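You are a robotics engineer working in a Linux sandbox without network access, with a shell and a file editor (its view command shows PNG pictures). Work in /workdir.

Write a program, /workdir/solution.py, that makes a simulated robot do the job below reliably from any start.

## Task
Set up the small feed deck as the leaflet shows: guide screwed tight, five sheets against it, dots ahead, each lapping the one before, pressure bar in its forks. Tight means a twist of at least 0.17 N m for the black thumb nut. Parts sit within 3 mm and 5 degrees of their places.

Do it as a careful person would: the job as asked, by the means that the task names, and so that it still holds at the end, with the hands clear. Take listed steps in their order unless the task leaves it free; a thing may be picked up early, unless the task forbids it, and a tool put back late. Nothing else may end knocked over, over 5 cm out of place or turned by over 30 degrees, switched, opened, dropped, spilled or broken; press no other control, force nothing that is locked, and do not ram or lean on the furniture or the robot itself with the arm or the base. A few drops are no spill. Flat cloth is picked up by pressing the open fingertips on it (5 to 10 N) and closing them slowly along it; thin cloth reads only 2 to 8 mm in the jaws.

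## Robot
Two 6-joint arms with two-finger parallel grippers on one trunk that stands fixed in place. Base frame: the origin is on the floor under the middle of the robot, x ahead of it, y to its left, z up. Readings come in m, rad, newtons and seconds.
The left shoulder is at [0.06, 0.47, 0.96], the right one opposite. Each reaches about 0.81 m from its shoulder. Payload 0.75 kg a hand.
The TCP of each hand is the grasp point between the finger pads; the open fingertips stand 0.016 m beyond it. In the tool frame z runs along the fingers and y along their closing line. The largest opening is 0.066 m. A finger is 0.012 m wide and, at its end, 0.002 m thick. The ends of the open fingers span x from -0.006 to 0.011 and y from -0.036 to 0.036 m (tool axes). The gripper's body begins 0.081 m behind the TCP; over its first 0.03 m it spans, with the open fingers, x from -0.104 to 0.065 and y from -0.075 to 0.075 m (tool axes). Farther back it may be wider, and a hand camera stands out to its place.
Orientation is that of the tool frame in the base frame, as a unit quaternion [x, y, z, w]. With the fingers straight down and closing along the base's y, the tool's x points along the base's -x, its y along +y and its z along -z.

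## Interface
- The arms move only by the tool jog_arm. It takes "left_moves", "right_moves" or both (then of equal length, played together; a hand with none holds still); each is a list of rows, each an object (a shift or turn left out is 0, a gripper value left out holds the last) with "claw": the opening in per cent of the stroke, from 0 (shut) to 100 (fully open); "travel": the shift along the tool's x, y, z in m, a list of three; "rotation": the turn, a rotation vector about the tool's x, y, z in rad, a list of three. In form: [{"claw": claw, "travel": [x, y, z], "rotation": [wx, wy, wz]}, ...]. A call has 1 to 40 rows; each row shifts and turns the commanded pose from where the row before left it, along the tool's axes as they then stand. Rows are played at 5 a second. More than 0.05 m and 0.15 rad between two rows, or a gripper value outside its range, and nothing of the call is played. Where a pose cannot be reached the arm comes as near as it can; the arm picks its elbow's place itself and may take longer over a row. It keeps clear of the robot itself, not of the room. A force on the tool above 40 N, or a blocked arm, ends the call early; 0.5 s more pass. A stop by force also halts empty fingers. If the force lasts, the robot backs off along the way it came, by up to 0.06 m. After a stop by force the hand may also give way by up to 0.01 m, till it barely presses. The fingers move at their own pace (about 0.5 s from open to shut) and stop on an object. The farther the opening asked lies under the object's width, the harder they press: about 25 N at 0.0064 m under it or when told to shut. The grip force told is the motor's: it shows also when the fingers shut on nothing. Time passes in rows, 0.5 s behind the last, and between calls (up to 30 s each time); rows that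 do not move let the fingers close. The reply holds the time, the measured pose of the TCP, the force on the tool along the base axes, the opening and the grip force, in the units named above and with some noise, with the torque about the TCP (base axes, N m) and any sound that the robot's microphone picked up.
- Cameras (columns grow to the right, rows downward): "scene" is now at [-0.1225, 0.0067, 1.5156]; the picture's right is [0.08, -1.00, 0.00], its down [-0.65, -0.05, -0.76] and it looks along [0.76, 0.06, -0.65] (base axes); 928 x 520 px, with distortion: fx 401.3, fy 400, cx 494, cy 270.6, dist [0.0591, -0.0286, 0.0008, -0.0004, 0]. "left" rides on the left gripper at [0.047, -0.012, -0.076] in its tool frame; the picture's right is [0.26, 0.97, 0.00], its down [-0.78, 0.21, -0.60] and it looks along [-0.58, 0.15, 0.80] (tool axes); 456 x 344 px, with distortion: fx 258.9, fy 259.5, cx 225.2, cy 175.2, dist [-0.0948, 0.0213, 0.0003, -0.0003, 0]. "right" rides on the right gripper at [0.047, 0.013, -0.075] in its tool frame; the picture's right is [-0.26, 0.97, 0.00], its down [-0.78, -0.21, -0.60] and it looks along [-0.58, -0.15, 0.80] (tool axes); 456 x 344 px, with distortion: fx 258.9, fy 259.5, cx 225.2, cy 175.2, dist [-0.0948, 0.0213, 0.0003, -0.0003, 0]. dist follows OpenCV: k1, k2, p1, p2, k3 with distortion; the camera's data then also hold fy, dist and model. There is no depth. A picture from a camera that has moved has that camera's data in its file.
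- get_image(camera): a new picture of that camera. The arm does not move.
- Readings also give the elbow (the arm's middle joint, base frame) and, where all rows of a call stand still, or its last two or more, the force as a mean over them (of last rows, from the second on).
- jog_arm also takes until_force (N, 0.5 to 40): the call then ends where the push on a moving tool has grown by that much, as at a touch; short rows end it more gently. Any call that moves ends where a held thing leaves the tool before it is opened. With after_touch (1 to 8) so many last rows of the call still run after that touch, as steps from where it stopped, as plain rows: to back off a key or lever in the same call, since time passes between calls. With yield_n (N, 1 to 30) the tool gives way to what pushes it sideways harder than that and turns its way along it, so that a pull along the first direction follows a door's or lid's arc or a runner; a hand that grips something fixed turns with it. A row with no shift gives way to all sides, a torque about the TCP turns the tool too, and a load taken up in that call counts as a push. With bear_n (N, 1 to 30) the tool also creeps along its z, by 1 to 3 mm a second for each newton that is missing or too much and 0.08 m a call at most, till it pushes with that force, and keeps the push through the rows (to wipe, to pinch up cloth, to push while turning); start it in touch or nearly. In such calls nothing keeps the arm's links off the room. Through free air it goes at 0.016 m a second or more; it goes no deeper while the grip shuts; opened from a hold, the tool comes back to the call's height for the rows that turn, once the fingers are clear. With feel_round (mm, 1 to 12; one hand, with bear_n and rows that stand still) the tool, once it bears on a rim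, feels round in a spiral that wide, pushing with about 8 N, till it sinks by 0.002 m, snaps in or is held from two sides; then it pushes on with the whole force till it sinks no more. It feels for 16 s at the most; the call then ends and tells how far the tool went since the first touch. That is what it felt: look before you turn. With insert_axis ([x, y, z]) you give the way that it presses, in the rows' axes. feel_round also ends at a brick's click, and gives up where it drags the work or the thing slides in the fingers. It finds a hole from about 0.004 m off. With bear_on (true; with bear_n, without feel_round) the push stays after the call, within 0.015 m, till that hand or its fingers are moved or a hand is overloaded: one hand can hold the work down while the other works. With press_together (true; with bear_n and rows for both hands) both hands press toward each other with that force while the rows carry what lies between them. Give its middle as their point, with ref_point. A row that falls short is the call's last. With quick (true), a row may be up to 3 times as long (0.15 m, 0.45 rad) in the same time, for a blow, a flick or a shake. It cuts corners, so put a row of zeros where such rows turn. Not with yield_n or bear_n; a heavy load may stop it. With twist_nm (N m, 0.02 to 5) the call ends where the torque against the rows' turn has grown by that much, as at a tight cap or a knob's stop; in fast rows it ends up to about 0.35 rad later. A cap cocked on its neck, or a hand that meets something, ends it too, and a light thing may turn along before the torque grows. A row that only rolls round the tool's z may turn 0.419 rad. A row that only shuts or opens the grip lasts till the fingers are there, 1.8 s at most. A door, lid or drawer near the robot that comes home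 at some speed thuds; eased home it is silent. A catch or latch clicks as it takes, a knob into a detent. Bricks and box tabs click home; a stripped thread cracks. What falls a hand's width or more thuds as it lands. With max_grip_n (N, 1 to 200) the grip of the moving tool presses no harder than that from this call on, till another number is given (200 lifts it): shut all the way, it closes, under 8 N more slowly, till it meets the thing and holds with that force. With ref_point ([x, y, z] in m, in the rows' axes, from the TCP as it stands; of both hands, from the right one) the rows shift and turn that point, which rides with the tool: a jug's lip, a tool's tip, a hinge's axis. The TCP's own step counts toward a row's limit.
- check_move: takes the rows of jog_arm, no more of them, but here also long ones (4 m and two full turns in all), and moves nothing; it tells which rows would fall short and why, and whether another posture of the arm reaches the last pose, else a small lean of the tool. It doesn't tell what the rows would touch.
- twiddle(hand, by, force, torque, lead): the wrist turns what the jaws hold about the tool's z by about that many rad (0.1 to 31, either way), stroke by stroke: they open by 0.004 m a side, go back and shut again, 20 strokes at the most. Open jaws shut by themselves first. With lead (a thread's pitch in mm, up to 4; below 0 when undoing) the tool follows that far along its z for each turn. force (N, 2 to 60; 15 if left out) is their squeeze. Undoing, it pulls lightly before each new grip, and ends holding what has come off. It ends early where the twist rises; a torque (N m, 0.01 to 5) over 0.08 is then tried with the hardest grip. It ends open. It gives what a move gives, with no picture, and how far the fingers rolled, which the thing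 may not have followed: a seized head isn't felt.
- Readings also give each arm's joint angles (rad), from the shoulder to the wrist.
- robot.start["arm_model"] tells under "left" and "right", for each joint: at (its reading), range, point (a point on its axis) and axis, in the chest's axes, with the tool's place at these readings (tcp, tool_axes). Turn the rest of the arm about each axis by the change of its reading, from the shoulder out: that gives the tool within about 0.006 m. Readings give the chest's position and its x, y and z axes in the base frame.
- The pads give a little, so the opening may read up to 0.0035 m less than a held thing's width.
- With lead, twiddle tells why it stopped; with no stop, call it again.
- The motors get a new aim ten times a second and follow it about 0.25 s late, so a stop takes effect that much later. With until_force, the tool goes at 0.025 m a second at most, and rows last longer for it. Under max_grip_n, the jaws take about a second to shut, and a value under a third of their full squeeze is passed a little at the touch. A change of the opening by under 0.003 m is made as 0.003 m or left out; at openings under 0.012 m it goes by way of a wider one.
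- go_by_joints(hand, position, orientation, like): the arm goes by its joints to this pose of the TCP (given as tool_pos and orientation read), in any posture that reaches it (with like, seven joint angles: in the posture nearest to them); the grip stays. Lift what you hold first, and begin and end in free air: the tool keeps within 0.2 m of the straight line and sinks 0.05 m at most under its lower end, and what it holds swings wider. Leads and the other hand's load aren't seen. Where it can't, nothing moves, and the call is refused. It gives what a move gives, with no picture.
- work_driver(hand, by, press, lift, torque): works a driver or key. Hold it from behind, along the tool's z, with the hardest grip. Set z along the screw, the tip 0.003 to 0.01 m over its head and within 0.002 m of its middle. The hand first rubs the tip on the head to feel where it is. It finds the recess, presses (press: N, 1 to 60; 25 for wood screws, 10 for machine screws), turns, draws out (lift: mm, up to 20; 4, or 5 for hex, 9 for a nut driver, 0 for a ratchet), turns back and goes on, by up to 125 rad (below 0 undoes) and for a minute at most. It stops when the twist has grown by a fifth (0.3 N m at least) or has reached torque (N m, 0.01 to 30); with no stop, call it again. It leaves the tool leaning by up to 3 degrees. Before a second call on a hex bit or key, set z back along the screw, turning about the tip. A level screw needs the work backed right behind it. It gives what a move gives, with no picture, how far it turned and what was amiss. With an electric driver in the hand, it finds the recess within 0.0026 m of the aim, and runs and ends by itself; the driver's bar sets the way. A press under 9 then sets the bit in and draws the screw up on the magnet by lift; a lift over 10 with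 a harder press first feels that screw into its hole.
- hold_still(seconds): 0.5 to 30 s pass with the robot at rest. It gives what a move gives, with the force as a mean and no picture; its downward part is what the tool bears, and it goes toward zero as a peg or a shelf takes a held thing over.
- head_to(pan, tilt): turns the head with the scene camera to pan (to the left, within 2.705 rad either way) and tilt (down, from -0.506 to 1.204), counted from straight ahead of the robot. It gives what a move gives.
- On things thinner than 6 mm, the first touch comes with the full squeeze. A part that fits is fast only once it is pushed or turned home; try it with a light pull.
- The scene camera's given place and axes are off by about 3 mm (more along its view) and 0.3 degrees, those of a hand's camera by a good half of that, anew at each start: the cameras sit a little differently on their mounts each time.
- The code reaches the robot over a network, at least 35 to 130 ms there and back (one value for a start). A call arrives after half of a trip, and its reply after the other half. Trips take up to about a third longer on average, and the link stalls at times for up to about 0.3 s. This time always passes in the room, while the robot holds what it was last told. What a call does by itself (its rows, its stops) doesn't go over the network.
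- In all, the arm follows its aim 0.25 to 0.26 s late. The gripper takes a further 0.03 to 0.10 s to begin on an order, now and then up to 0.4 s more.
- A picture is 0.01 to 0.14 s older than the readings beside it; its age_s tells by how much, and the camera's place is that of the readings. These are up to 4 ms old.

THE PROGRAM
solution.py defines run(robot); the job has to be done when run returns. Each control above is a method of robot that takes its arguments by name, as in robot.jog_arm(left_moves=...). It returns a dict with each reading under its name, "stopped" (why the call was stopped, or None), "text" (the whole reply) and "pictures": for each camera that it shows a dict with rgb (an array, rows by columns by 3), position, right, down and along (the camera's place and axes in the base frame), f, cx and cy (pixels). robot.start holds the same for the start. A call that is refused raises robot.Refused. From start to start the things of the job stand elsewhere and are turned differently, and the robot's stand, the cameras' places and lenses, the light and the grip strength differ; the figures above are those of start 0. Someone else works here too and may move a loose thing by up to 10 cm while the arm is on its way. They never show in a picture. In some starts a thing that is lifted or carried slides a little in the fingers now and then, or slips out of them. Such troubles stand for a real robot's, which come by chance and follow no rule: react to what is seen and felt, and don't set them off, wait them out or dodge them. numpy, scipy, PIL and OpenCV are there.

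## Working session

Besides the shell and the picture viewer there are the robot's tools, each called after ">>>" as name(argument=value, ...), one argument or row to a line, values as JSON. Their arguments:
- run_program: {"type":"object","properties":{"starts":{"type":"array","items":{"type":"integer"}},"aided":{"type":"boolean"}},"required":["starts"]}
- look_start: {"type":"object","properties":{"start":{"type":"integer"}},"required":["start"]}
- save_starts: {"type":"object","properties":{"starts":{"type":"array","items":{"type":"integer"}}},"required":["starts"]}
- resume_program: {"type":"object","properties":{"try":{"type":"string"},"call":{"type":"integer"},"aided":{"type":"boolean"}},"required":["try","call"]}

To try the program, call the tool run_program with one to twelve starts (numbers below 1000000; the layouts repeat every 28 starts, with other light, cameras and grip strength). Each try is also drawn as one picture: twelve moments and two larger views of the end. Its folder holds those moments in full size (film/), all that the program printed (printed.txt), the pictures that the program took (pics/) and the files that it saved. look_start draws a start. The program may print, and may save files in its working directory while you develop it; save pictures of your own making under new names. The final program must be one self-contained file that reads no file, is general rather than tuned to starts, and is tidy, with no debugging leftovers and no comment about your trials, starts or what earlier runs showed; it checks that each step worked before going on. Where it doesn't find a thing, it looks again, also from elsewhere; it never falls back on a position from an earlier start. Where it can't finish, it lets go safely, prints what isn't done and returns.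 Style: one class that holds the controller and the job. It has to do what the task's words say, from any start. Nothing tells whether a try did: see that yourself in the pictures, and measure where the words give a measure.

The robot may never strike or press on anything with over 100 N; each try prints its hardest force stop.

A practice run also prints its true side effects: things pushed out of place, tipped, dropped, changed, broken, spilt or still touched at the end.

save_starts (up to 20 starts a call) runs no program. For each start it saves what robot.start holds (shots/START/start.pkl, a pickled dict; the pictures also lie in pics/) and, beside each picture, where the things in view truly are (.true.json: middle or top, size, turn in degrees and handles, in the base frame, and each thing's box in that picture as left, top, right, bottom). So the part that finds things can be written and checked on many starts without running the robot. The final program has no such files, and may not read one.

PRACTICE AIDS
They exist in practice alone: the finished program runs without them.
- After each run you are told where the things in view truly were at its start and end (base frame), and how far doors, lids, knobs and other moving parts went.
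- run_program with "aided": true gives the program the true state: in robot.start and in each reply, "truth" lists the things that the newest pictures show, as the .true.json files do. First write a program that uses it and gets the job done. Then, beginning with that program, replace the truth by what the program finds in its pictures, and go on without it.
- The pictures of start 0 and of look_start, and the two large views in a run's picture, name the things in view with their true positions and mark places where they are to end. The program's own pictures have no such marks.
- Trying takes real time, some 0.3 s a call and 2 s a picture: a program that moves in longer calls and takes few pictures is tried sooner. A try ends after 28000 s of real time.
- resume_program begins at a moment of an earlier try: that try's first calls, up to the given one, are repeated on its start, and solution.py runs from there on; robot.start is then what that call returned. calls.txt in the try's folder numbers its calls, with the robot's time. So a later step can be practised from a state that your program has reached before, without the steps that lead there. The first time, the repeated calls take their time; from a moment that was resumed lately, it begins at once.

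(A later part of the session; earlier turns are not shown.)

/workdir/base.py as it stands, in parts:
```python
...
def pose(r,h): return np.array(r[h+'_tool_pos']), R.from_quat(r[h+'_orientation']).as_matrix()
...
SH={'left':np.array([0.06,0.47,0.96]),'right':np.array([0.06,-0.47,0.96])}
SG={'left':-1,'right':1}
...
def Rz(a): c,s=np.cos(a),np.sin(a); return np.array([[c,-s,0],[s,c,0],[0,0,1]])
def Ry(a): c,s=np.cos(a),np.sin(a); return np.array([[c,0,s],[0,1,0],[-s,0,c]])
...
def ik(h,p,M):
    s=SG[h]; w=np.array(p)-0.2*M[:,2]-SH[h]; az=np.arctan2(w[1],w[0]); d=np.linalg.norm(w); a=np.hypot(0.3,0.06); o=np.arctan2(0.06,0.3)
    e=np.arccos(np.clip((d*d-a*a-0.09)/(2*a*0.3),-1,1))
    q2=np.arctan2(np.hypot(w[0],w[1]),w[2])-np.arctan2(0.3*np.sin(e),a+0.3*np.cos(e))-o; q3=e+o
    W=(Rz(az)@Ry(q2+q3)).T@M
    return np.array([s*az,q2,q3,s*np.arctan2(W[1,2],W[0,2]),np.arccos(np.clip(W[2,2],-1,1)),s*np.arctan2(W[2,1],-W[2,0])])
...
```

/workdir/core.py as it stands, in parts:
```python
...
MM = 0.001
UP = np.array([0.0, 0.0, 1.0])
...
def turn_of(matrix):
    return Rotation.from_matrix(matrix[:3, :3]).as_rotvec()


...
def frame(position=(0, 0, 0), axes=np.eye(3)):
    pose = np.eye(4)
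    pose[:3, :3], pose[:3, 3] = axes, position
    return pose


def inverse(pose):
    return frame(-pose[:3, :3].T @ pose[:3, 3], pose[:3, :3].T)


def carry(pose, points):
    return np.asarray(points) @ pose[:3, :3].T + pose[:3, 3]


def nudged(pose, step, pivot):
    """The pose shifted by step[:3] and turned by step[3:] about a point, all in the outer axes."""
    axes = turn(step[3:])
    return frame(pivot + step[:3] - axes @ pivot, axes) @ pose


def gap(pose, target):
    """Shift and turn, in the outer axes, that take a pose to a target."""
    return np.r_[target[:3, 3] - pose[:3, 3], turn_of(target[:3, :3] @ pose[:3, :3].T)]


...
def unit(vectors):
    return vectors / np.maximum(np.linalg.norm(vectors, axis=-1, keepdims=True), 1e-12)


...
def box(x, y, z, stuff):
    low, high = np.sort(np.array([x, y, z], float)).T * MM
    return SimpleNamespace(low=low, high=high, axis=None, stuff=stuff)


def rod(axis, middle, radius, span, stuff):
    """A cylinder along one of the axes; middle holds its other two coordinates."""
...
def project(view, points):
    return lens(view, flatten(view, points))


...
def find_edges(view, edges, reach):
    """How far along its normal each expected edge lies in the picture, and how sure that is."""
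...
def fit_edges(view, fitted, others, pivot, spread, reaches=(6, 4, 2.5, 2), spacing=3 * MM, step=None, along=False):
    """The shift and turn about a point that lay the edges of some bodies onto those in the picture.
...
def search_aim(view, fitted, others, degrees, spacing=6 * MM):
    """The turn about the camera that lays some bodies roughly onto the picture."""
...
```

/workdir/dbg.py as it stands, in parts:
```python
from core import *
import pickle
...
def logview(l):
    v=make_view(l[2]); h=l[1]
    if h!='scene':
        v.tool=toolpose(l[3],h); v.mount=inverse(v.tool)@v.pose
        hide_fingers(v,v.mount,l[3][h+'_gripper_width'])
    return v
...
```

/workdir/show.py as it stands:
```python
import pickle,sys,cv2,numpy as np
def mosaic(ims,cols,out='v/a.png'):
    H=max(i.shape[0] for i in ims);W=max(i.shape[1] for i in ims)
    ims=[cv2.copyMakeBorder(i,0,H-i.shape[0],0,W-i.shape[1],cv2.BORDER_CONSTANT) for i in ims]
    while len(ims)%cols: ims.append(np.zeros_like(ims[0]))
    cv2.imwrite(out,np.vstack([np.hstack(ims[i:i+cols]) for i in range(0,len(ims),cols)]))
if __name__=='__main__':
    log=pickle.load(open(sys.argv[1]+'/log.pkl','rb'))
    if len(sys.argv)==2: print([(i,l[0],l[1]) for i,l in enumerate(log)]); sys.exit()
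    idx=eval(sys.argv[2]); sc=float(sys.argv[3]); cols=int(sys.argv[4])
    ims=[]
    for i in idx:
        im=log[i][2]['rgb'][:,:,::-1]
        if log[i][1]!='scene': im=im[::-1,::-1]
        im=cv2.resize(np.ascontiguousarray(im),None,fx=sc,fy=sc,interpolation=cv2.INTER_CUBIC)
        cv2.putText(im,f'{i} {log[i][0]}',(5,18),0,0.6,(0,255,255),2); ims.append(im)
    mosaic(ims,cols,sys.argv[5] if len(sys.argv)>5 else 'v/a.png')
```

View /workdir/v/a.png

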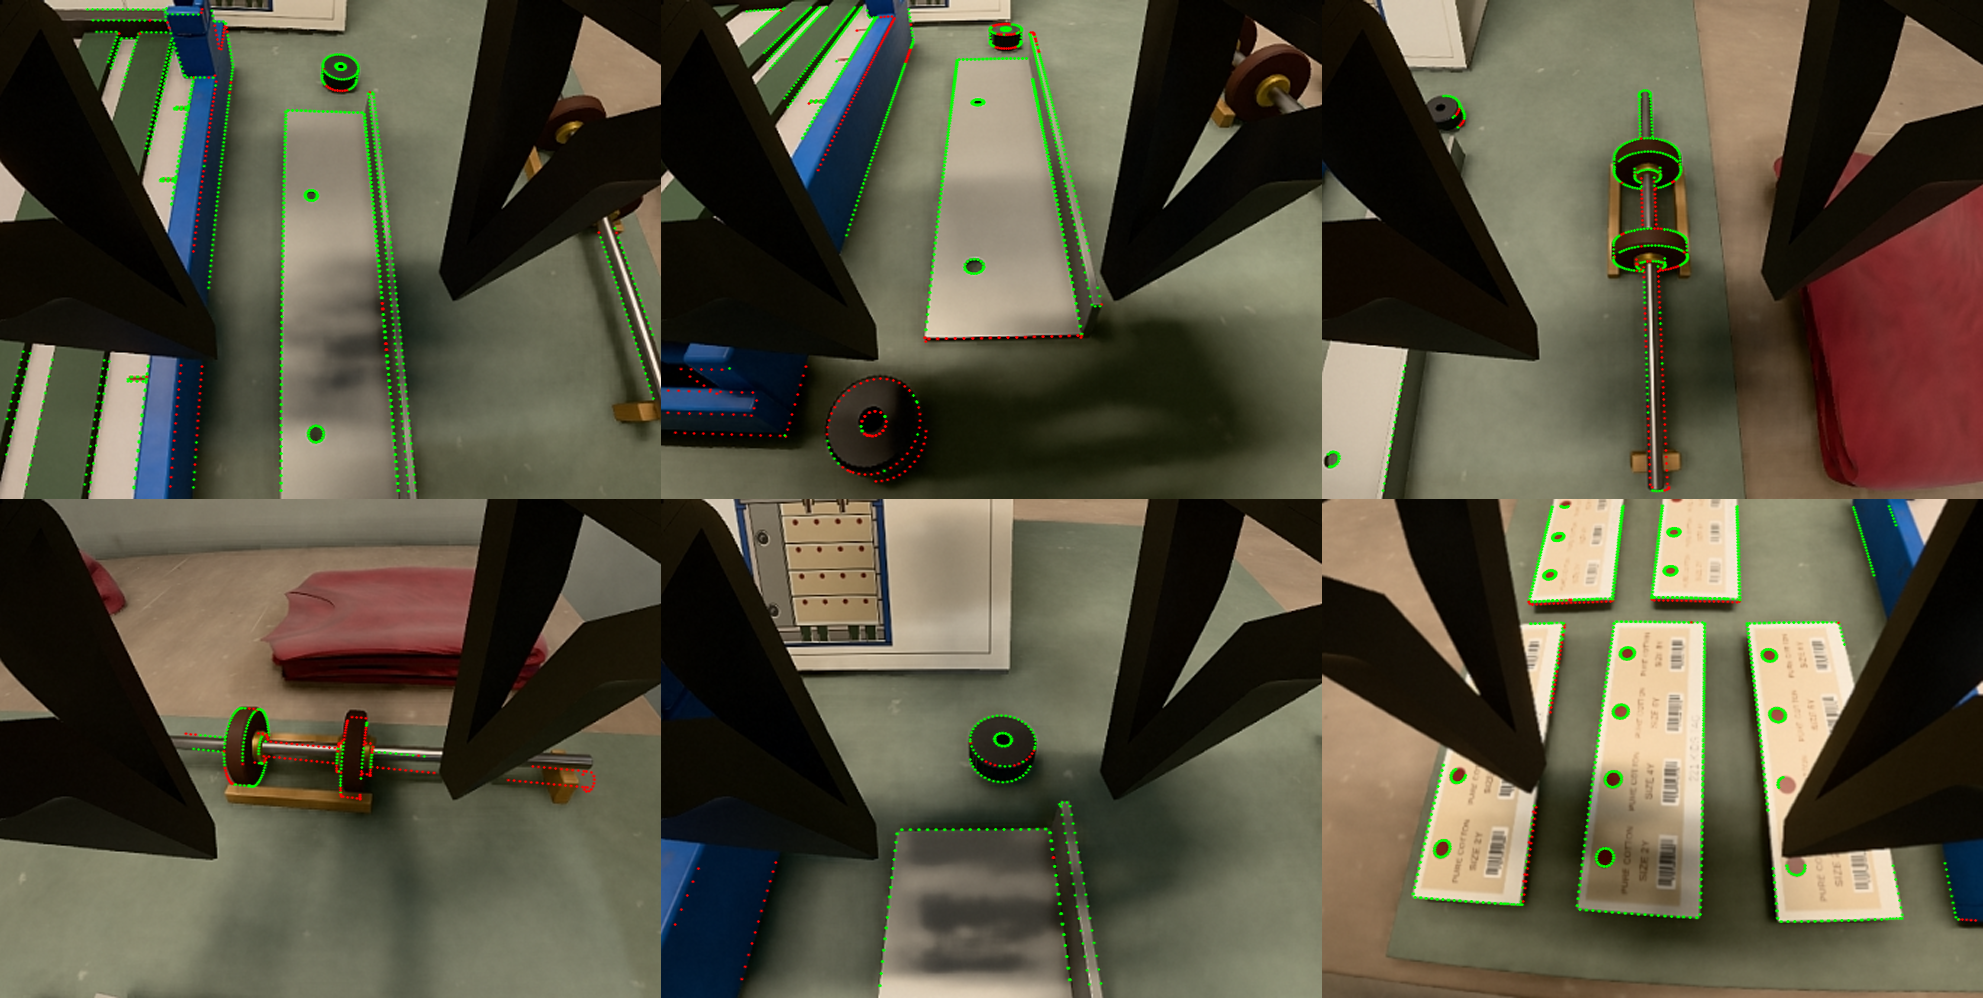

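```bash
cd /workdir; cat > shapes.py <<'EOF'


# ---------------------------------------------------------------- the parts (mm, in their own frames)

# Colours under neutral light; only their ratios count. 'any' makes no edges.
COLOURS = dict(bed=(215, 205, 200), belt=(58, 80, 50), blue=(22, 80, 160), stop=(66, 58, 56), mat=(108, 120, 102),
               steel=(70, 68, 66), red=(195, 60, 55), alu=(160, 155, 150), nut=(42, 40, 40), paper=(236, 225, 205),
               dot=(145, 35, 32), rubber=(75, 42, 32), brass=(170, 128, 50), black=(12, 12, 12), any=(np.nan,) * 3)

# Deck: origin on the board under its middle, x along the feed, y to the left.
BED, BELT, STUD_TOP, FORK_TOP = 37.0, 41.1, 55.0, 75.0
STUDS = ((47.4, 90), (-77.6, 90))
TAILS = tuple(73.1 - 45 * i for i in range(5))
FORK_X = 107.3
DECK = ([box((-115, 141.5), (-117.5, 117.5), (22, BED), 'bed'),
         box((128.4, 138.4), (-115.6, 45.6), (BED, 48.7), 'stop'),
         box((-144.3, -138.7), (-130, 130), (3, 22.8), 'blue'),
         rod(1, (-124, BED - 11), 11, (-117.5, 117.5), 'any')]
        + [box((-122, 128.4), (y - 9.95, y + 9.95), (BED, BELT), 'belt') for y in (32, 0, -60, -92)]
        + [box((-138.7, 145.2), (side * 117.5, side * 130.2), (3, BED), 'blue') for side in (1, -1)]
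        + [box((95.9, 118.6), (side * 112.5, side * 129.5), (BED, FORK_TOP), 'blue') for side in (1, -1)]
        + [rod(2, stud, 2.95, (BED, STUD_TOP), 'steel') for stud in STUDS]
        + [box((x - 0.8, x + 0.8), (-117.5, -110.5), (BED, BED + 0.05), 'red') for x in TAILS])
BOARD = [box((-175, 385), (-400, 400), (-6, 0), 'mat')]

# Guide: origin under its middle, the wall on its right.
WALL_Y, WALL_TOP, PLATE = -26.0, 21.0, 3.0
HOLES = ((45, 11.5), (-80, 11.5))
GUIDE = ([box((-109.8, 109.8), (-24.5, 27.4), (0, PLATE), 'alu'), box((-109.8, 109.8), (-27.4, -24.5), (0, WALL_TOP), 'alu')]
         + [rod(2, hole, 3.5, (PLATE, PLATE + 0.05), 'belt') for hole in HOLES])

# Nut: origin in the middle of its underside.
NUT_HEIGHT = 14.0
NUT = [rod(2, (0, 0), 12.1, (0, NUT_HEIGHT), 'nut'), rod(2, (0, 0), 3.1, (NUT_HEIGHT, NUT_HEIGHT + 0.05), 'black')]

# Sheet: origin in the middle of its underside, x along it, the dots on its left.
SHEET_THICKNESS = 2.6
SHEET = ([box((-80.2, 80.2), (-27.2, 27.2), (0, SHEET_THICKNESS), 'paper')]
         + [rod(2, (x, 17), 4.1, (SHEET_THICKNESS, SHEET_THICKNESS + 0.05), 'dot') for x in (-57, -19, 19, 57)])

# Bar: origin in the middle of its shaft, x along it toward the short end.
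BAR = ([rod(0, (0, 0), 4, (-122, 122), 'steel')]
       + [rod(0, (0, 0), 21.5, (x - 5, x + 5), 'rubber') for x in (0, 60)]
       + [rod(0, (0, 0), 8, (x - 9, x + 9), 'brass') for x in (0, 60)])
EOF
cat core.py shapes.py > vision.py; sed -i 's/^from core import \*/from vision import */' dbg.py
cat > t5.py <<'EOF'
from dbg import *
import base
log=pickle.load(open('runs/006_start17/log.pkl','rb'))
D=frame([0.377,0,0.736]); out=[]
for i in list(range(1,23))+list(range(29,51)):
    v=logview(log[i]); eye=v.pose[:3,3]; F,O=[(DECK,D)],[(BOARD,D)]
    w=search_aim(v,F,O,8)
    r=fit_edges(v,F,O,eye,np.diag([0.01]*3+[0.07]*3)**2,reaches=(10,8,6,4,2.5,2),step=np.r_[0,0,0,w],along=True)
    true=inverse(nudged(np.eye(4),r.step,eye))@v.pose
    out.append((log[i][1],v.tool,true@inverse(v.mount),r.spread,v.pose,true,r.share,log[i][3]))
pickle.dump(out,open('hand17.pkl','wb'))
EOF
python3 t5.py; cat > t6.py <<'EOF'
from dbg import *
import base
from base import SG,SH,Rz,Ry
def jac(h,q,X):
    s=SG[h]; Z=Rz(s*q[0]); A=Z@Ry(q[1]); B=A@Ry(q[2]); Cc=B@Rz(s*q[3]); M=Cc@Ry(q[4])
    e=SH[h]+A@[0.06,0,0.3]; w=e+0.3*B[:,2]
    ax=[s*UP,A[:,1],A[:,1],s*B[:,2],Cc[:,1],s*M[:,2]]; pt=[SH[h],SH[h],e,e,w,w]
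    J=np.array([np.r_[np.cross(a,X-p),a] for a,p in zip(ax,pt)]).T
    masses=[(0.8,SH[h]+A@[0.02,0,0.2],2),(0.6,e+0.15*B[:,2],3),(0.9,w+0.09*M[:,2],6)]
    tau=np.array([sum(m*9.81*np.cross(c-pt[j],-UP)@ax[j] for m,c,n in masses if j<n) for j in range(6)])
    return J,tau
if __name__=='__main__':
  out=pickle.load(open('hand17.pkl','rb'))
  for h in('right','left'):
    rows=[o for o in out if o[0]==h]; qp=None; data=[]
    for _,read,true,S,cr,ct,sh,r in rows:
        q=base.ik(h,read[:3,3],read[:3,:3]); J,tau=jac(h,q,cr[:3,3]); e=gap(cr,ct); d=np.sign(q-qp) if qp is not None else np.zeros(6); qp=q
        data.append((J,tau,e,d,S,read,q))
        if len(data)<9: print(h,'tcp err',gap(read,true)[:3]*1000,np.degrees(gap(read,true)[3:]),'dq',np.linalg.solve(jac(h,q,read[:3,3])[0],gap(read,true))*1000,'sd',np.sqrt(np.diag(S))*1000)
    for name,feat in (('off',lambda J,t,d,T,q:J),('off+mount',lambda J,t,d,T,q:np.c_[J,np.r_[T[:3,:3],np.zeros((3,3))]]),
        ('off+mount+base',lambda J,t,d,T,q:np.c_[J,np.r_[T[:3,:3],np.zeros((3,3))],np.eye(6)[:,:3]]),
        ('+sag',lambda J,t,d,T,q:np.c_[J,np.r_[T[:3,:3],np.zeros((3,3))],np.eye(6)[:,:3],(J*t)[:,1:5]]),
        ('+sag+lash',lambda J,t,d,T,q:np.c_[J,np.r_[T[:3,:3],np.zeros((3,3))],np.eye(6)[:,:3],(J*t)[:,1:5],J*d]),
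        ('+sag+sign',lambda J,t,d,T,q:np.c_[J,np.r_[T[:3,:3],np.zeros((3,3))],np.eye(6)[:,:3],(J*t)[:,1:5],(J*np.tanh(t/0.05))[:,3:5]]),
        ('+sag+gain',lambda J,t,d,T,q:np.c_[J,np.r_[T[:3,:3],np.zeros((3,3))],np.eye(6)[:,:3],(J*t)[:,1:5],J*q])):
        W=np.array([1,1,1,.2,.2,.2])
        A=np.vstack([feat(J,t,d,T,q)*W[:,None] for J,t,e,d,S,T,q in data]); b=np.concatenate([e*W for J,t,e,d,S,T,q in data])
        x=np.linalg.lstsq(A,b,rcond=None)[0]; res=(b-A@x).reshape(-1,6)/W
        print(h,name,'res mm/mrad',res.std(0)*1000,'x',np.round(x*1000).astype(int))
EOF
python3 t6.py
```

```text
right tcp err [-1.9406  2.8444 -0.8784] [ 0.5099 -2.2171  2.5913] dq [ 17.955   -9.968   11.7434 -22.041  -27.1407 -30.2267] sd [0.946  0.6726 0.5697 3.0224 2.9704 1.3099]
right tcp err [-0.1192  4.8113 -1.0993] [ 0.3792 -2.4762  2.2436] dq [ 12.131    8.5957 -15.11   -24.5463 -11.6155 -35.0025] sd [1.4278 0.9784 0.711  3.7377 3.7379 1.9876]
right tcp err [-5.4168  3.2426 -0.2435] [-0.4724 -1.6565  3.5022] dq [ 18.7316  -7.8257  21.2098 -30.483  -25.2894 -24.1745] sd [0.7719 0.3414 0.4537 1.8246 2.8082 1.4773]
right tcp err [-3.0891  6.8436 -1.9475] [-0.6334 -0.8198  3.2518] dq [ 17.7275  17.04   -22.0019 -22.9371  -2.8719 -37.9013] sd [0.9209 0.3807 0.4723 2.0867 2.6443 2.4292]
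right tcp err [-3.3284  3.5091  0.2977] [-0.1734 -1.6347  3.4396] dq [ 19.6917  -7.0802  13.2599 -28.     -21.8966 -24.6697] sd [0.4641 0.4076 0.4476 2.6346 1.8541 1.2071]
right tcp err [-0.0263  4.4467  0.4248] [-0.5723 -2.3226  2.6314] dq [ 12.6902   6.2207 -13.7852 -27.1544  -6.7146 -33.1361] sd [1.131  0.6518 0.5955 3.8032 5.4118 1.3821]
right tcp err [-3.9294  5.9064 -0.6088] [-0.6999 -1.8527  3.2823] dq [ 16.7512   9.737  -10.9855 -27.403   -5.5895 -32.6012] sd [0.4432 0.4313 0.3666 2.5453 2.1744 1.1711]
right tcp err [ 1.2207  3.3656 -0.357 ] [-0.0773 -2.3806  2.4395] dq [  9.3405   4.409  -10.0633 -22.5592 -11.5989 -37.6743] sd [0.4953 0.3682 0.3579 1.9912 2.6034 1.1001]
right off res mm/mrad [1.5124 1.3661 1.1261 4.3126 3.091  1.4782] x [ 15  -4  11 -22 -22 -34]
right off+mount res mm/mrad [0.493  0.5735 0.764  3.7377 2.4094 1.6795] x [ 12   1   8 -22 -24 -38   2   2  -2]
right off+mount+base res mm/mrad [0.4007 0.5192 0.6898 2.6341 1.7241 1.584 ] x [  4   7  -1 -23 -21 -46   2   2  -3  -5   1   0]
right +sag res mm/mrad [0.414  0.4978 0.6668 2.3772 1.7943 1.5261] x [  4   1   4 -23 -20 -46   2   2  -3  -5   2  -1   1  -2  -6   3]
right +sag+lash res mm/mrad [0.4262 0.495  0.6357 2.2742 1.671  1.4779] x [  4  -6  10 -23 -20 -46   2   2  -3  -4   2  -1   1  -3  -6   4   0  -1   0   0   0   0]
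right +sag+sign res mm/mrad [0.412  0.4993 0.6646 2.3643 1.8111 1.5395] x [  4   1   4 -23 -20 -46   2   2  -3  -5   2  -1   1  -2  -5   5   0   0]
right +sag+gain res mm/mrad [0.4635 0.4    0.6306 2.2758 1.5414 1.6254] x [  9  -6  27 -23 -32 -46   2   2  -4  -5   1   0   3  -8  -1  16  -5 -12  -2   4   8  -1]
left tcp err [-1.4121 -0.7685  2.0043] [ 0.9926 -0.8474  1.9253] dq [ 15.325    3.3145 -12.5809 -33.5236  20.9885  61.4565] sd [0.9108 0.604  0.4182 2.5713 2.4915 1.4524]
left tcp err [-2.0071  1.9304 -1.1697] [2.3862 0.6268 1.1687] dq [  9.963    3.0175  -8.9044 -34.7861  16.7136  57.1345] sd [0.9947 0.299  0.7241 2.2105 2.6259 2.5407]
left tcp err [0.7141 1.9973 2.5763] [ 2.792  -1.399   1.2935] dq [ 10.2666   3.2195 -16.381  -32.2862  24.624   54.4226] sd [1.2128 0.6246 0.5234 3.3196 4.9638 1.6309]
left tcp err [ 7.8744 -2.8028  1.4011] [1.5322 0.2852 1.4526] dq [ -4.6461  35.3607 -80.0772 -32.1102  62.1262  50.9964] sd [0.8083 0.737  0.5722 4.5718 3.7506 2.3364]
left tcp err [-1.2868 -2.6197  0.0358] [3.0514 0.2602 1.2686] dq [ 17.2362  22.7561 -52.4874 -40.6433  42.2692  73.115 ] sd [1.1209 1.028  0.6373 5.2142 4.7354 0.9335]
left tcp err [-1.0227 -4.5618  2.0391] [ 1.1673 -0.1715  1.84  ] dq [ 16.432   16.8581 -39.6767 -33.6447  40.2768  61.5231] sd [0.9657 0.6157 0.4339 3.3084 3.7935 1.1052]
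left tcp err [-2.9396 -4.2627  2.0853] [ 1.0113 -0.0164  1.6121] dq [ 16.5468  12.8622 -34.9898 -35.4343  37.9314  64.0151] sd [0.5845 0.4369 0.3553 2.1049 2.6486 1.0507]
left tcp err [ 0.4866 -0.3787  6.1593] [ 0.8648 -2.9556  2.1083] dq [ 12.1165   1.8075 -15.6815 -32.3906  22.4201  55.0866] sd [1.1837 0.7259 0.7435 2.7689 4.2408 1.4494]
left off res mm/mrad [2.5398 2.4075 0.7421 3.9339 1.2742 1.4384] x [ 12   6 -18 -32  22  57]
left off+mount res mm/mrad [2.4783 0.7276 0.5604 3.9863 1.442  1.3894] x [ 10  13 -24 -32  22  56   3  -1  -2]
left off+mount+base res mm/mrad [2.3719 0.3918 0.434  3.9645 1.7435 1.1607] x [  9   2  -7 -32  16  54   3   0  -2   1  -3   0]
left +sag res mm/mrad [2.3758 0.3696 0.4563 3.3034 2.036  1.1978] x [  9  -5  -5 -32  18  55   3   0  -1   2  -3  -1   0   0   8   3]
left +sag+lash res mm/mrad [2.284  0.4112 0.4013 3.162  2.2568 1.4915] x [  9   0  -5 -32  16  54   3   0  -2   1  -3   0   0  -1   8  11  -1   0   0   0   3   0]
left +sag+sign res mm/mrad [2.3757 0.3765 0.4598 3.268  2.0396 1.1867] x [  9  -5  -5 -32  18  55   3   0  -1   2  -3  -1   0   0   8   6   0   0]
left +sag+gain res mm/mrad [2.2323 0.4238 0.4548 2.9762 2.6208 1.637 ] x [ 20  -6  27 -32  -9  55   3   0  -3   1  -3   0   3  -9 -27  34 -11 -17  -4 -25  18  -1]
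```

```bash
cd /workdir
cat > t7.py <<'EOF'
from dbg import *
from scipy.optimize import least_squares
views=[]
for i in range(28):
    s=pickle.load(open(f'shots/{i}/start.pkl','rb'))
    for h in('left','right'):
        v=logview(('',h,s['pictures'][h],s)); v.w=s[h+'_gripper_width']; v.k=len(views); v.h=h; views.append(v)
log=pickle.load(open('runs/006_start17/log.pkl','rb'))
for k,idx in((56,range(23,27)),(57,range(51,55))):
    for i in idx:
        v=logview(log[i]); v.w=log[i][3][log[i][1]+'_gripper_width']; v.k=k; v.h=log[i][1]; views.append(v)
for h in ('left','right'):
    M=np.array([v.mount for v in views[:56] if v.h==h]); print(h,M[:,:3,3].mean(0)*1000,M[:,:3,3].std(0)*1000,np.std([turn_of(m@inverse(M[0])) for m in M],0)*1000)
def segs(p): # back inner, tip, front outer
    return [((p[0],0,13),(p[1],0,-45)),((-1,0,p[2]),(6,0,p[3])),((p[4],p[5],13),(p[6],p[7],-25))]
p=np.array([-3.,-11,16,16,9,2.5,20,14]); m=np.zeros((58,3))
def pts(v,p,m):
    out=[]
    for side in(-1,1):
        for (a,b),n in zip(segs(p),(16,5,12)):
            X=(np.array(a)+np.linspace(0,1,n)[:,None]*(np.array(b)-np.array(a)))*MM; X[:,1]=side*(X[:,1]+v.w/2)
            u=project(v,carry(v.tool,X-m*MM)); t=unit(np.gradient(u,axis=0)); nn=np.c_[-t[:,1],t[:,0]]
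            c=project(v,carry(v.tool,np.array([0.005,side*(v.w/2+0.003),-0.005])-m*MM))
            nn*=np.sign(((u-c)*nn).sum(1).mean()); out.append((u,nn))
    return np.vstack([o[0] for o in out]),np.vstack([o[1] for o in out])
for it,reach in enumerate((14,10,6,4,3,2)):
    obs=[]
    for v in views:
        u,n=pts(v,p,m[v.k]); e=SimpleNamespace(pixels=u,normals=n,outer=np.tile([110.,110,105],(len(u),1)),inner=np.tile([30.,30,28],(len(u),1)))
        off,su=find_edges(v,e,reach); su*=np.all((u>4)&(u<[451,339]),1); obs.append((u+n*off[:,None],n,su))
    H=np.zeros((8+174,8+174)); g=np.zeros(8+174); allr=[]
    for v,(o,n,su) in zip(views,obs):
        f=lambda p,mm:((pts(v,p,mm)[0]-o)*n).sum(1); r=f(p,m[v.k]); J=np.zeros((len(r),182))
        for j in range(8): J[:,j]=(f(p+1e-3*np.eye(8)[j],m[v.k])-r)/1e-3
        for j in range(3): J[:,8+3*v.k+j]=(f(p,m[v.k]+1e-3*np.eye(3)[j])-r)/1e-3
        w=su/(1+(r/(0.4*reach))**2)**2; H+=J.T@(J*w[:,None]); g-=J.T@(w*r); allr.append(np.where(su>0.3,r,np.nan))
    H[8:,8:]+=np.eye(174)/9; g[8:]-=m.ravel()/9; H[:8,:8]+=np.eye(8)*0.01
    d=np.linalg.solve(H,g); p+=d[:8]; m+=d[8:].reshape(-1,3); allr=np.array(allr)
    print(p,'rms',np.nanmedian(abs(allr)),'mount mean',m.mean(0),'sd',m.std(0),m[56:],m[34:36])
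print(np.nanmedian(allr[:56:2],0)); print(np.nanmedian(allr[1:56:2],0)); print(np.mean(~np.isnan(allr[:56]),1))
EOF
python3 t7.py
```

```text
left [ 47.13 -12.49 -76.  ] [0.42 0.39 0.22] [1.11 1.08 0.97]
right [ 47.14  12.55 -75.92] [0.42 0.32 0.13] [0.78 1.14 1.06]
[ -2.65 -11.88  15.86  16.06   9.01   1.84  17.39  18.33] rms 3.733488881713195 mount mean [ 0.    0.08 -0.05] sd [1.21 0.89 1.42] [[0.19 0.38 1.05]
 [1.07 0.12 0.46]] [[ 1.05  0.25 -1.69]
 [ 0.68  0.25 -0.32]]
[ -2.24 -12.34  15.67  15.77   9.55  -0.2   17.28  16.24] rms 1.3995505573308518 mount mean [-0.    0.1  -0.03] sd [1.47 1.12 1.52] [[0.32 0.54 0.5 ]
 [1.7  0.1  0.57]] [[ 2.19  0.39 -0.75]
 [ 0.78  0.27 -0.67]]
[ -1.93 -12.88  15.45  15.53   9.42   0.22  17.26  16.18] rms 0.8282586008250954 mount mean [ 0.    0.1  -0.01] sd [1.58 1.14 1.58] [[0.46 0.63 0.03]
 [2.04 0.07 0.09]] [[ 2.35  0.41 -0.66]
 [ 0.74  0.29 -0.72]]
[ -1.69 -13.4   15.21  15.29   9.37   0.46  17.25  16.2 ] rms 0.5344171158316937 mount mean [0.  0.1 0. ] sd [1.61 1.12 1.64] [[ 0.6   0.69 -0.36]
 [ 2.32  0.03 -0.52]] [[ 2.36  0.39 -0.65]
 [ 0.72  0.31 -0.68]]
[ -1.65 -13.65  15.07  15.19   9.33   0.63  17.2   16.34] rms 0.33336401764302603 mount mean [ 0.    0.11 -0.  ] sd [1.62 1.1  1.65] [[ 0.69  0.73 -0.55]
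 [ 2.46 -0.03 -0.85]] [[ 2.35  0.36 -0.62]
 [ 0.73  0.34 -0.71]]
[ -1.67 -13.74  15.02  15.15   9.3    0.73  17.18  16.43] rms 0.24383527541160344 mount mean [ 0.    0.12 -0.  ] sd [1.63 1.1  1.65] [[ 0.75  0.74 -0.67]
 [ 2.54 -0.06 -1.03]] [[ 2.34  0.34 -0.59]
 [ 0.75  0.39 -0.78]]
[-1.75 -1.39 -1.05 -0.73 -0.25  0.07  0.5   1.14  1.58  1.86  1.59  2.05  1.35  0.87   nan -1.37 -1.92 -1.94 -1.83 -1.76 -1.89 -0.04 -0.07 -0.06 -0.04 -0.06 -0.06 -0.03 -0.01  0.06  0.01  0.05  0.03
  0.05  0.03  0.03  0.02  0.05 -0.01 -0.05 -0.01 -0.04 -0.04 -0.06 -0.03 -0.06 -0.08 -0.16 -0.15  0.3   0.1   0.14  0.19  0.24  0.11  0.03 -0.03  0.02  0.02  0.03  0.    0.02  0.03 -0.01 -0.02 -0.04]
[ 0.07  0.06  0.07  0.05  0.04  0.03 -0.02 -0.   -0.01 -0.1  -0.07 -0.14 -0.17 -0.12 -0.19 -0.15  0.33  0.16  0.17  0.19  0.23 -0.09 -0.1  -0.13 -0.11 -0.14 -0.05 -0.12 -0.1  -0.09 -0.1  -0.14 -0.1
 -1.43 -1.13 -0.69 -0.31 -0.23  0.25  1.01  1.36  1.38  1.62  1.9   0.76 -1.15  0.29  1.78 -1.61 -1.44 -1.47 -1.4  -1.23 -1.4  -0.01 -0.    0.07  0.04  0.11  0.06  0.08  0.08  0.06  0.15  0.1   0.04]
[0.86 0.89 0.85 0.86 0.86 0.8  0.92 0.89 0.83 0.88 0.86 0.88 0.86 0.88 0.86 0.86 0.79 0.89 0.83 0.79 0.89 0.77 0.88 0.86 0.82 0.82 0.88 0.86 0.88 0.79 0.88 0.82 0.89 0.86 0.82 0.79 0.8  0.83 0.88
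 0.89 0.89 0.86 0.82 0.79 0.88 0.85 0.88 0.82 0.82 0.82 0.91 0.85 0.85 0.85 0.8  0.88]/workdir/t7.py:40: RuntimeWarning: All-NaN slice encountered
  print(np.nanmedian(allr[:56:2],0)); print(np.nanmedian(allr[1:56:2],0)); print(np.mean(~np.isnan(allr[:56]),1))
```

```bash
cd /workdir; python3 - <<'EOF'
s=open('t7.py').read()
s=s.replace("def segs(p): # back inner, tip, front outer\n    return [((p[0],0,13),(p[1],0,-45)),((-1,0,p[2]),(6,0,p[3])),((p[4],p[5],13),(p[6],p[7],-25))]",
"def segs(p,near):\n    p=p[6:] if near else p[:6]\n    return [((p[0],0,12),(p[1],0,-42)),((0,0,p[2]),(7,0,p[3])),((9.3,p[4],13),(17.2,p[5],-25))]")
s=s.replace("p=np.array([-3.,-11,16,16,9,2.5,20,14])","views=views[:56]; p=np.array([-1.9,-13,15.1,15.1,0.7,16.4,-0.5,-14,14,14,0.7,16.4])")
s=s.replace("zip(segs(p),","zip(segs(p,side*v.mount[1,3]>0),").replace("8+174","12+174").replace("182","186").replace("range(8)","range(12)").replace("np.eye(8)","np.eye(12)").replace("8+3*","12+3*").replace("8:","12:").replace(":8",":12").replace("(14,10,6,4,3,2)","(14,10,8,6,6,4,4,3,2)")
s=s.replace("print(p,'rms'","if it>6: print(p,'rms'")
open('t7.py','w').write(s)
EOF
python3 t7.py 2>&1 | head -12
```

```text
/workdir/t7.py:41: RuntimeWarning: All-NaN slice encountered
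  print(np.nanmedian(allr[:56:2],0)); print(np.nanmedian(allr[1:56:2],0)); print(np.mean(~np.isnan(allr[:56]),1))
left [ 47.13 -12.49 -76.  ] [0.42 0.39 0.22] [1.11 1.08 0.97]
right [ 47.14  12.55 -75.92] [0.42 0.32 0.13] [0.78 1.14 1.06]
[ -2.85 -14.17  15.4   15.4   -2.36  13.29  -3.48  -8.33  17.12  16.69  -0.97  14.55] rms 0.1452064403009491 mount mean [-0.65  0.08 -0.13] sd [1.6  1.02 1.8 ] [[0. 0. 0.]
 [0. 0. 0.]] [[ 1.84 -0.1  -1.36]
 [ 0.36  0.95 -1.83]]
[ -2.9  -14.21  15.6   15.59  -2.05  13.57  -3.15  -7.99  16.75  16.34  -0.62  14.92] rms 0.14456215253313445 mount mean [-0.57  0.08 -0.12] sd [1.6  0.99 1.79] [[0. 0. 0.]
 [0. 0. 0.]] [[ 1.93 -0.18 -1.32]
 [ 0.45  1.04 -1.79]]
[-0.05  0.07 -0.01 -0.06  0.   -0.03  0.01 -0.02 -0.04  0.02 -0.03 -0.    0.03 -0.02  0.03 -0.04  0.04 -0.09 -0.07 -0.11  0.02  0.76 -0.02 -0.05 -0.07 -0.04 -0.02 -0.19 -0.08 -0.05 -0.09 -0.06 -0.08
 -0.04 -0.05 -0.03 -0.04  0.01 -0.01 -0.01  0.03  0.02  0.03  0.04  0.01  0.04  0.06  0.08  0.05 -0.03  0.01  0.02  0.02 -0.     nan  0.13  0.08  0.03  0.09  0.06  0.13  0.09  0.04  0.08  0.09  0.07]
```

```bash
cd /workdir; sed -i 's|^    d=np.linalg.solve(H,g)|    E=np.tile(np.eye(3),(1,58)); E[:,168:]=0; H[12:,12:]+=10*E.T@E; g[12:]-=10*E.T@(E@m.ravel())\n    d=np.linalg.solve(H,g)|; s/(14,10,8,6,6,4,4,3,2)/(14,10,8,6,6,4,4,3,2,2)/' t7.py; cat >> t7.py <<'EOF'
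ims=[]
for v in views[0:4]:
    im=cv2.resize(np.uint8(255*(v.rgb[:,:,::-1]/255)**0.6),None,fx=2,fy=2,interpolation=cv2.INTER_CUBIC)
    for u in pts(v,p,m[v.k])[0]: cv2.circle(im,tuple(int(a*16) for a in (u+0.5)*2-0.5),16,(0,255,0),-1,cv2.LINE_AA,4)
    ims.append(im[150:])
mosaic(ims,2)
EOF
python3 t7.py 2>&1 | tail -9 | head -6
```

```text
[ -2.86 -14.17  16.42  16.41   0.24  15.86  -1.62  -6.46  15.39  15.05   1.63  17.14] rms 0.16941798884333914 mount mean [-0.    0.02 -0.  ] sd [1.61 0.93 1.77] [[0. 0. 0.]
 [0. 0. 0.]] [[ 2.55 -0.56 -1.16]
 [ 0.95  1.26 -1.3 ]]
[ 0.16  0.08  0.23  0.19  0.13  0.17  0.15  0.13  0.18  0.15  0.16  0.25  0.13  0.14  0.23  0.26  0.09  0.11  0.1   0.04  0.09 -0.05 -0.08 -0.1  -0.07 -0.11 -0.15 -0.11 -0.09 -0.01 -0.13 -0.09 -0.18
 -0.08 -0.06 -0.17 -0.09 -0.09 -0.07 -0.1  -0.06 -0.08 -0.03 -0.07 -0.05 -0.06  0.01  0.02 -0.01 -0.01 -0.04 -0.03 -0.01 -0.01  0.21  0.13  0.07  0.11  0.11  0.2   0.15  0.1   0.16  0.12  0.11  0.14]
[ 0.06  0.04  0.03  0.07  0.05  0.07  0.1   0.09  0.14  0.08  0.07  0.07  0.08  0.11 -0.01  0.03  0.06  0.04  0.05  0.03  0.05 -0.15 -0.15 -0.14 -0.17 -0.16 -0.12 -0.13 -0.12 -0.09 -0.17 -0.16 -0.09
```

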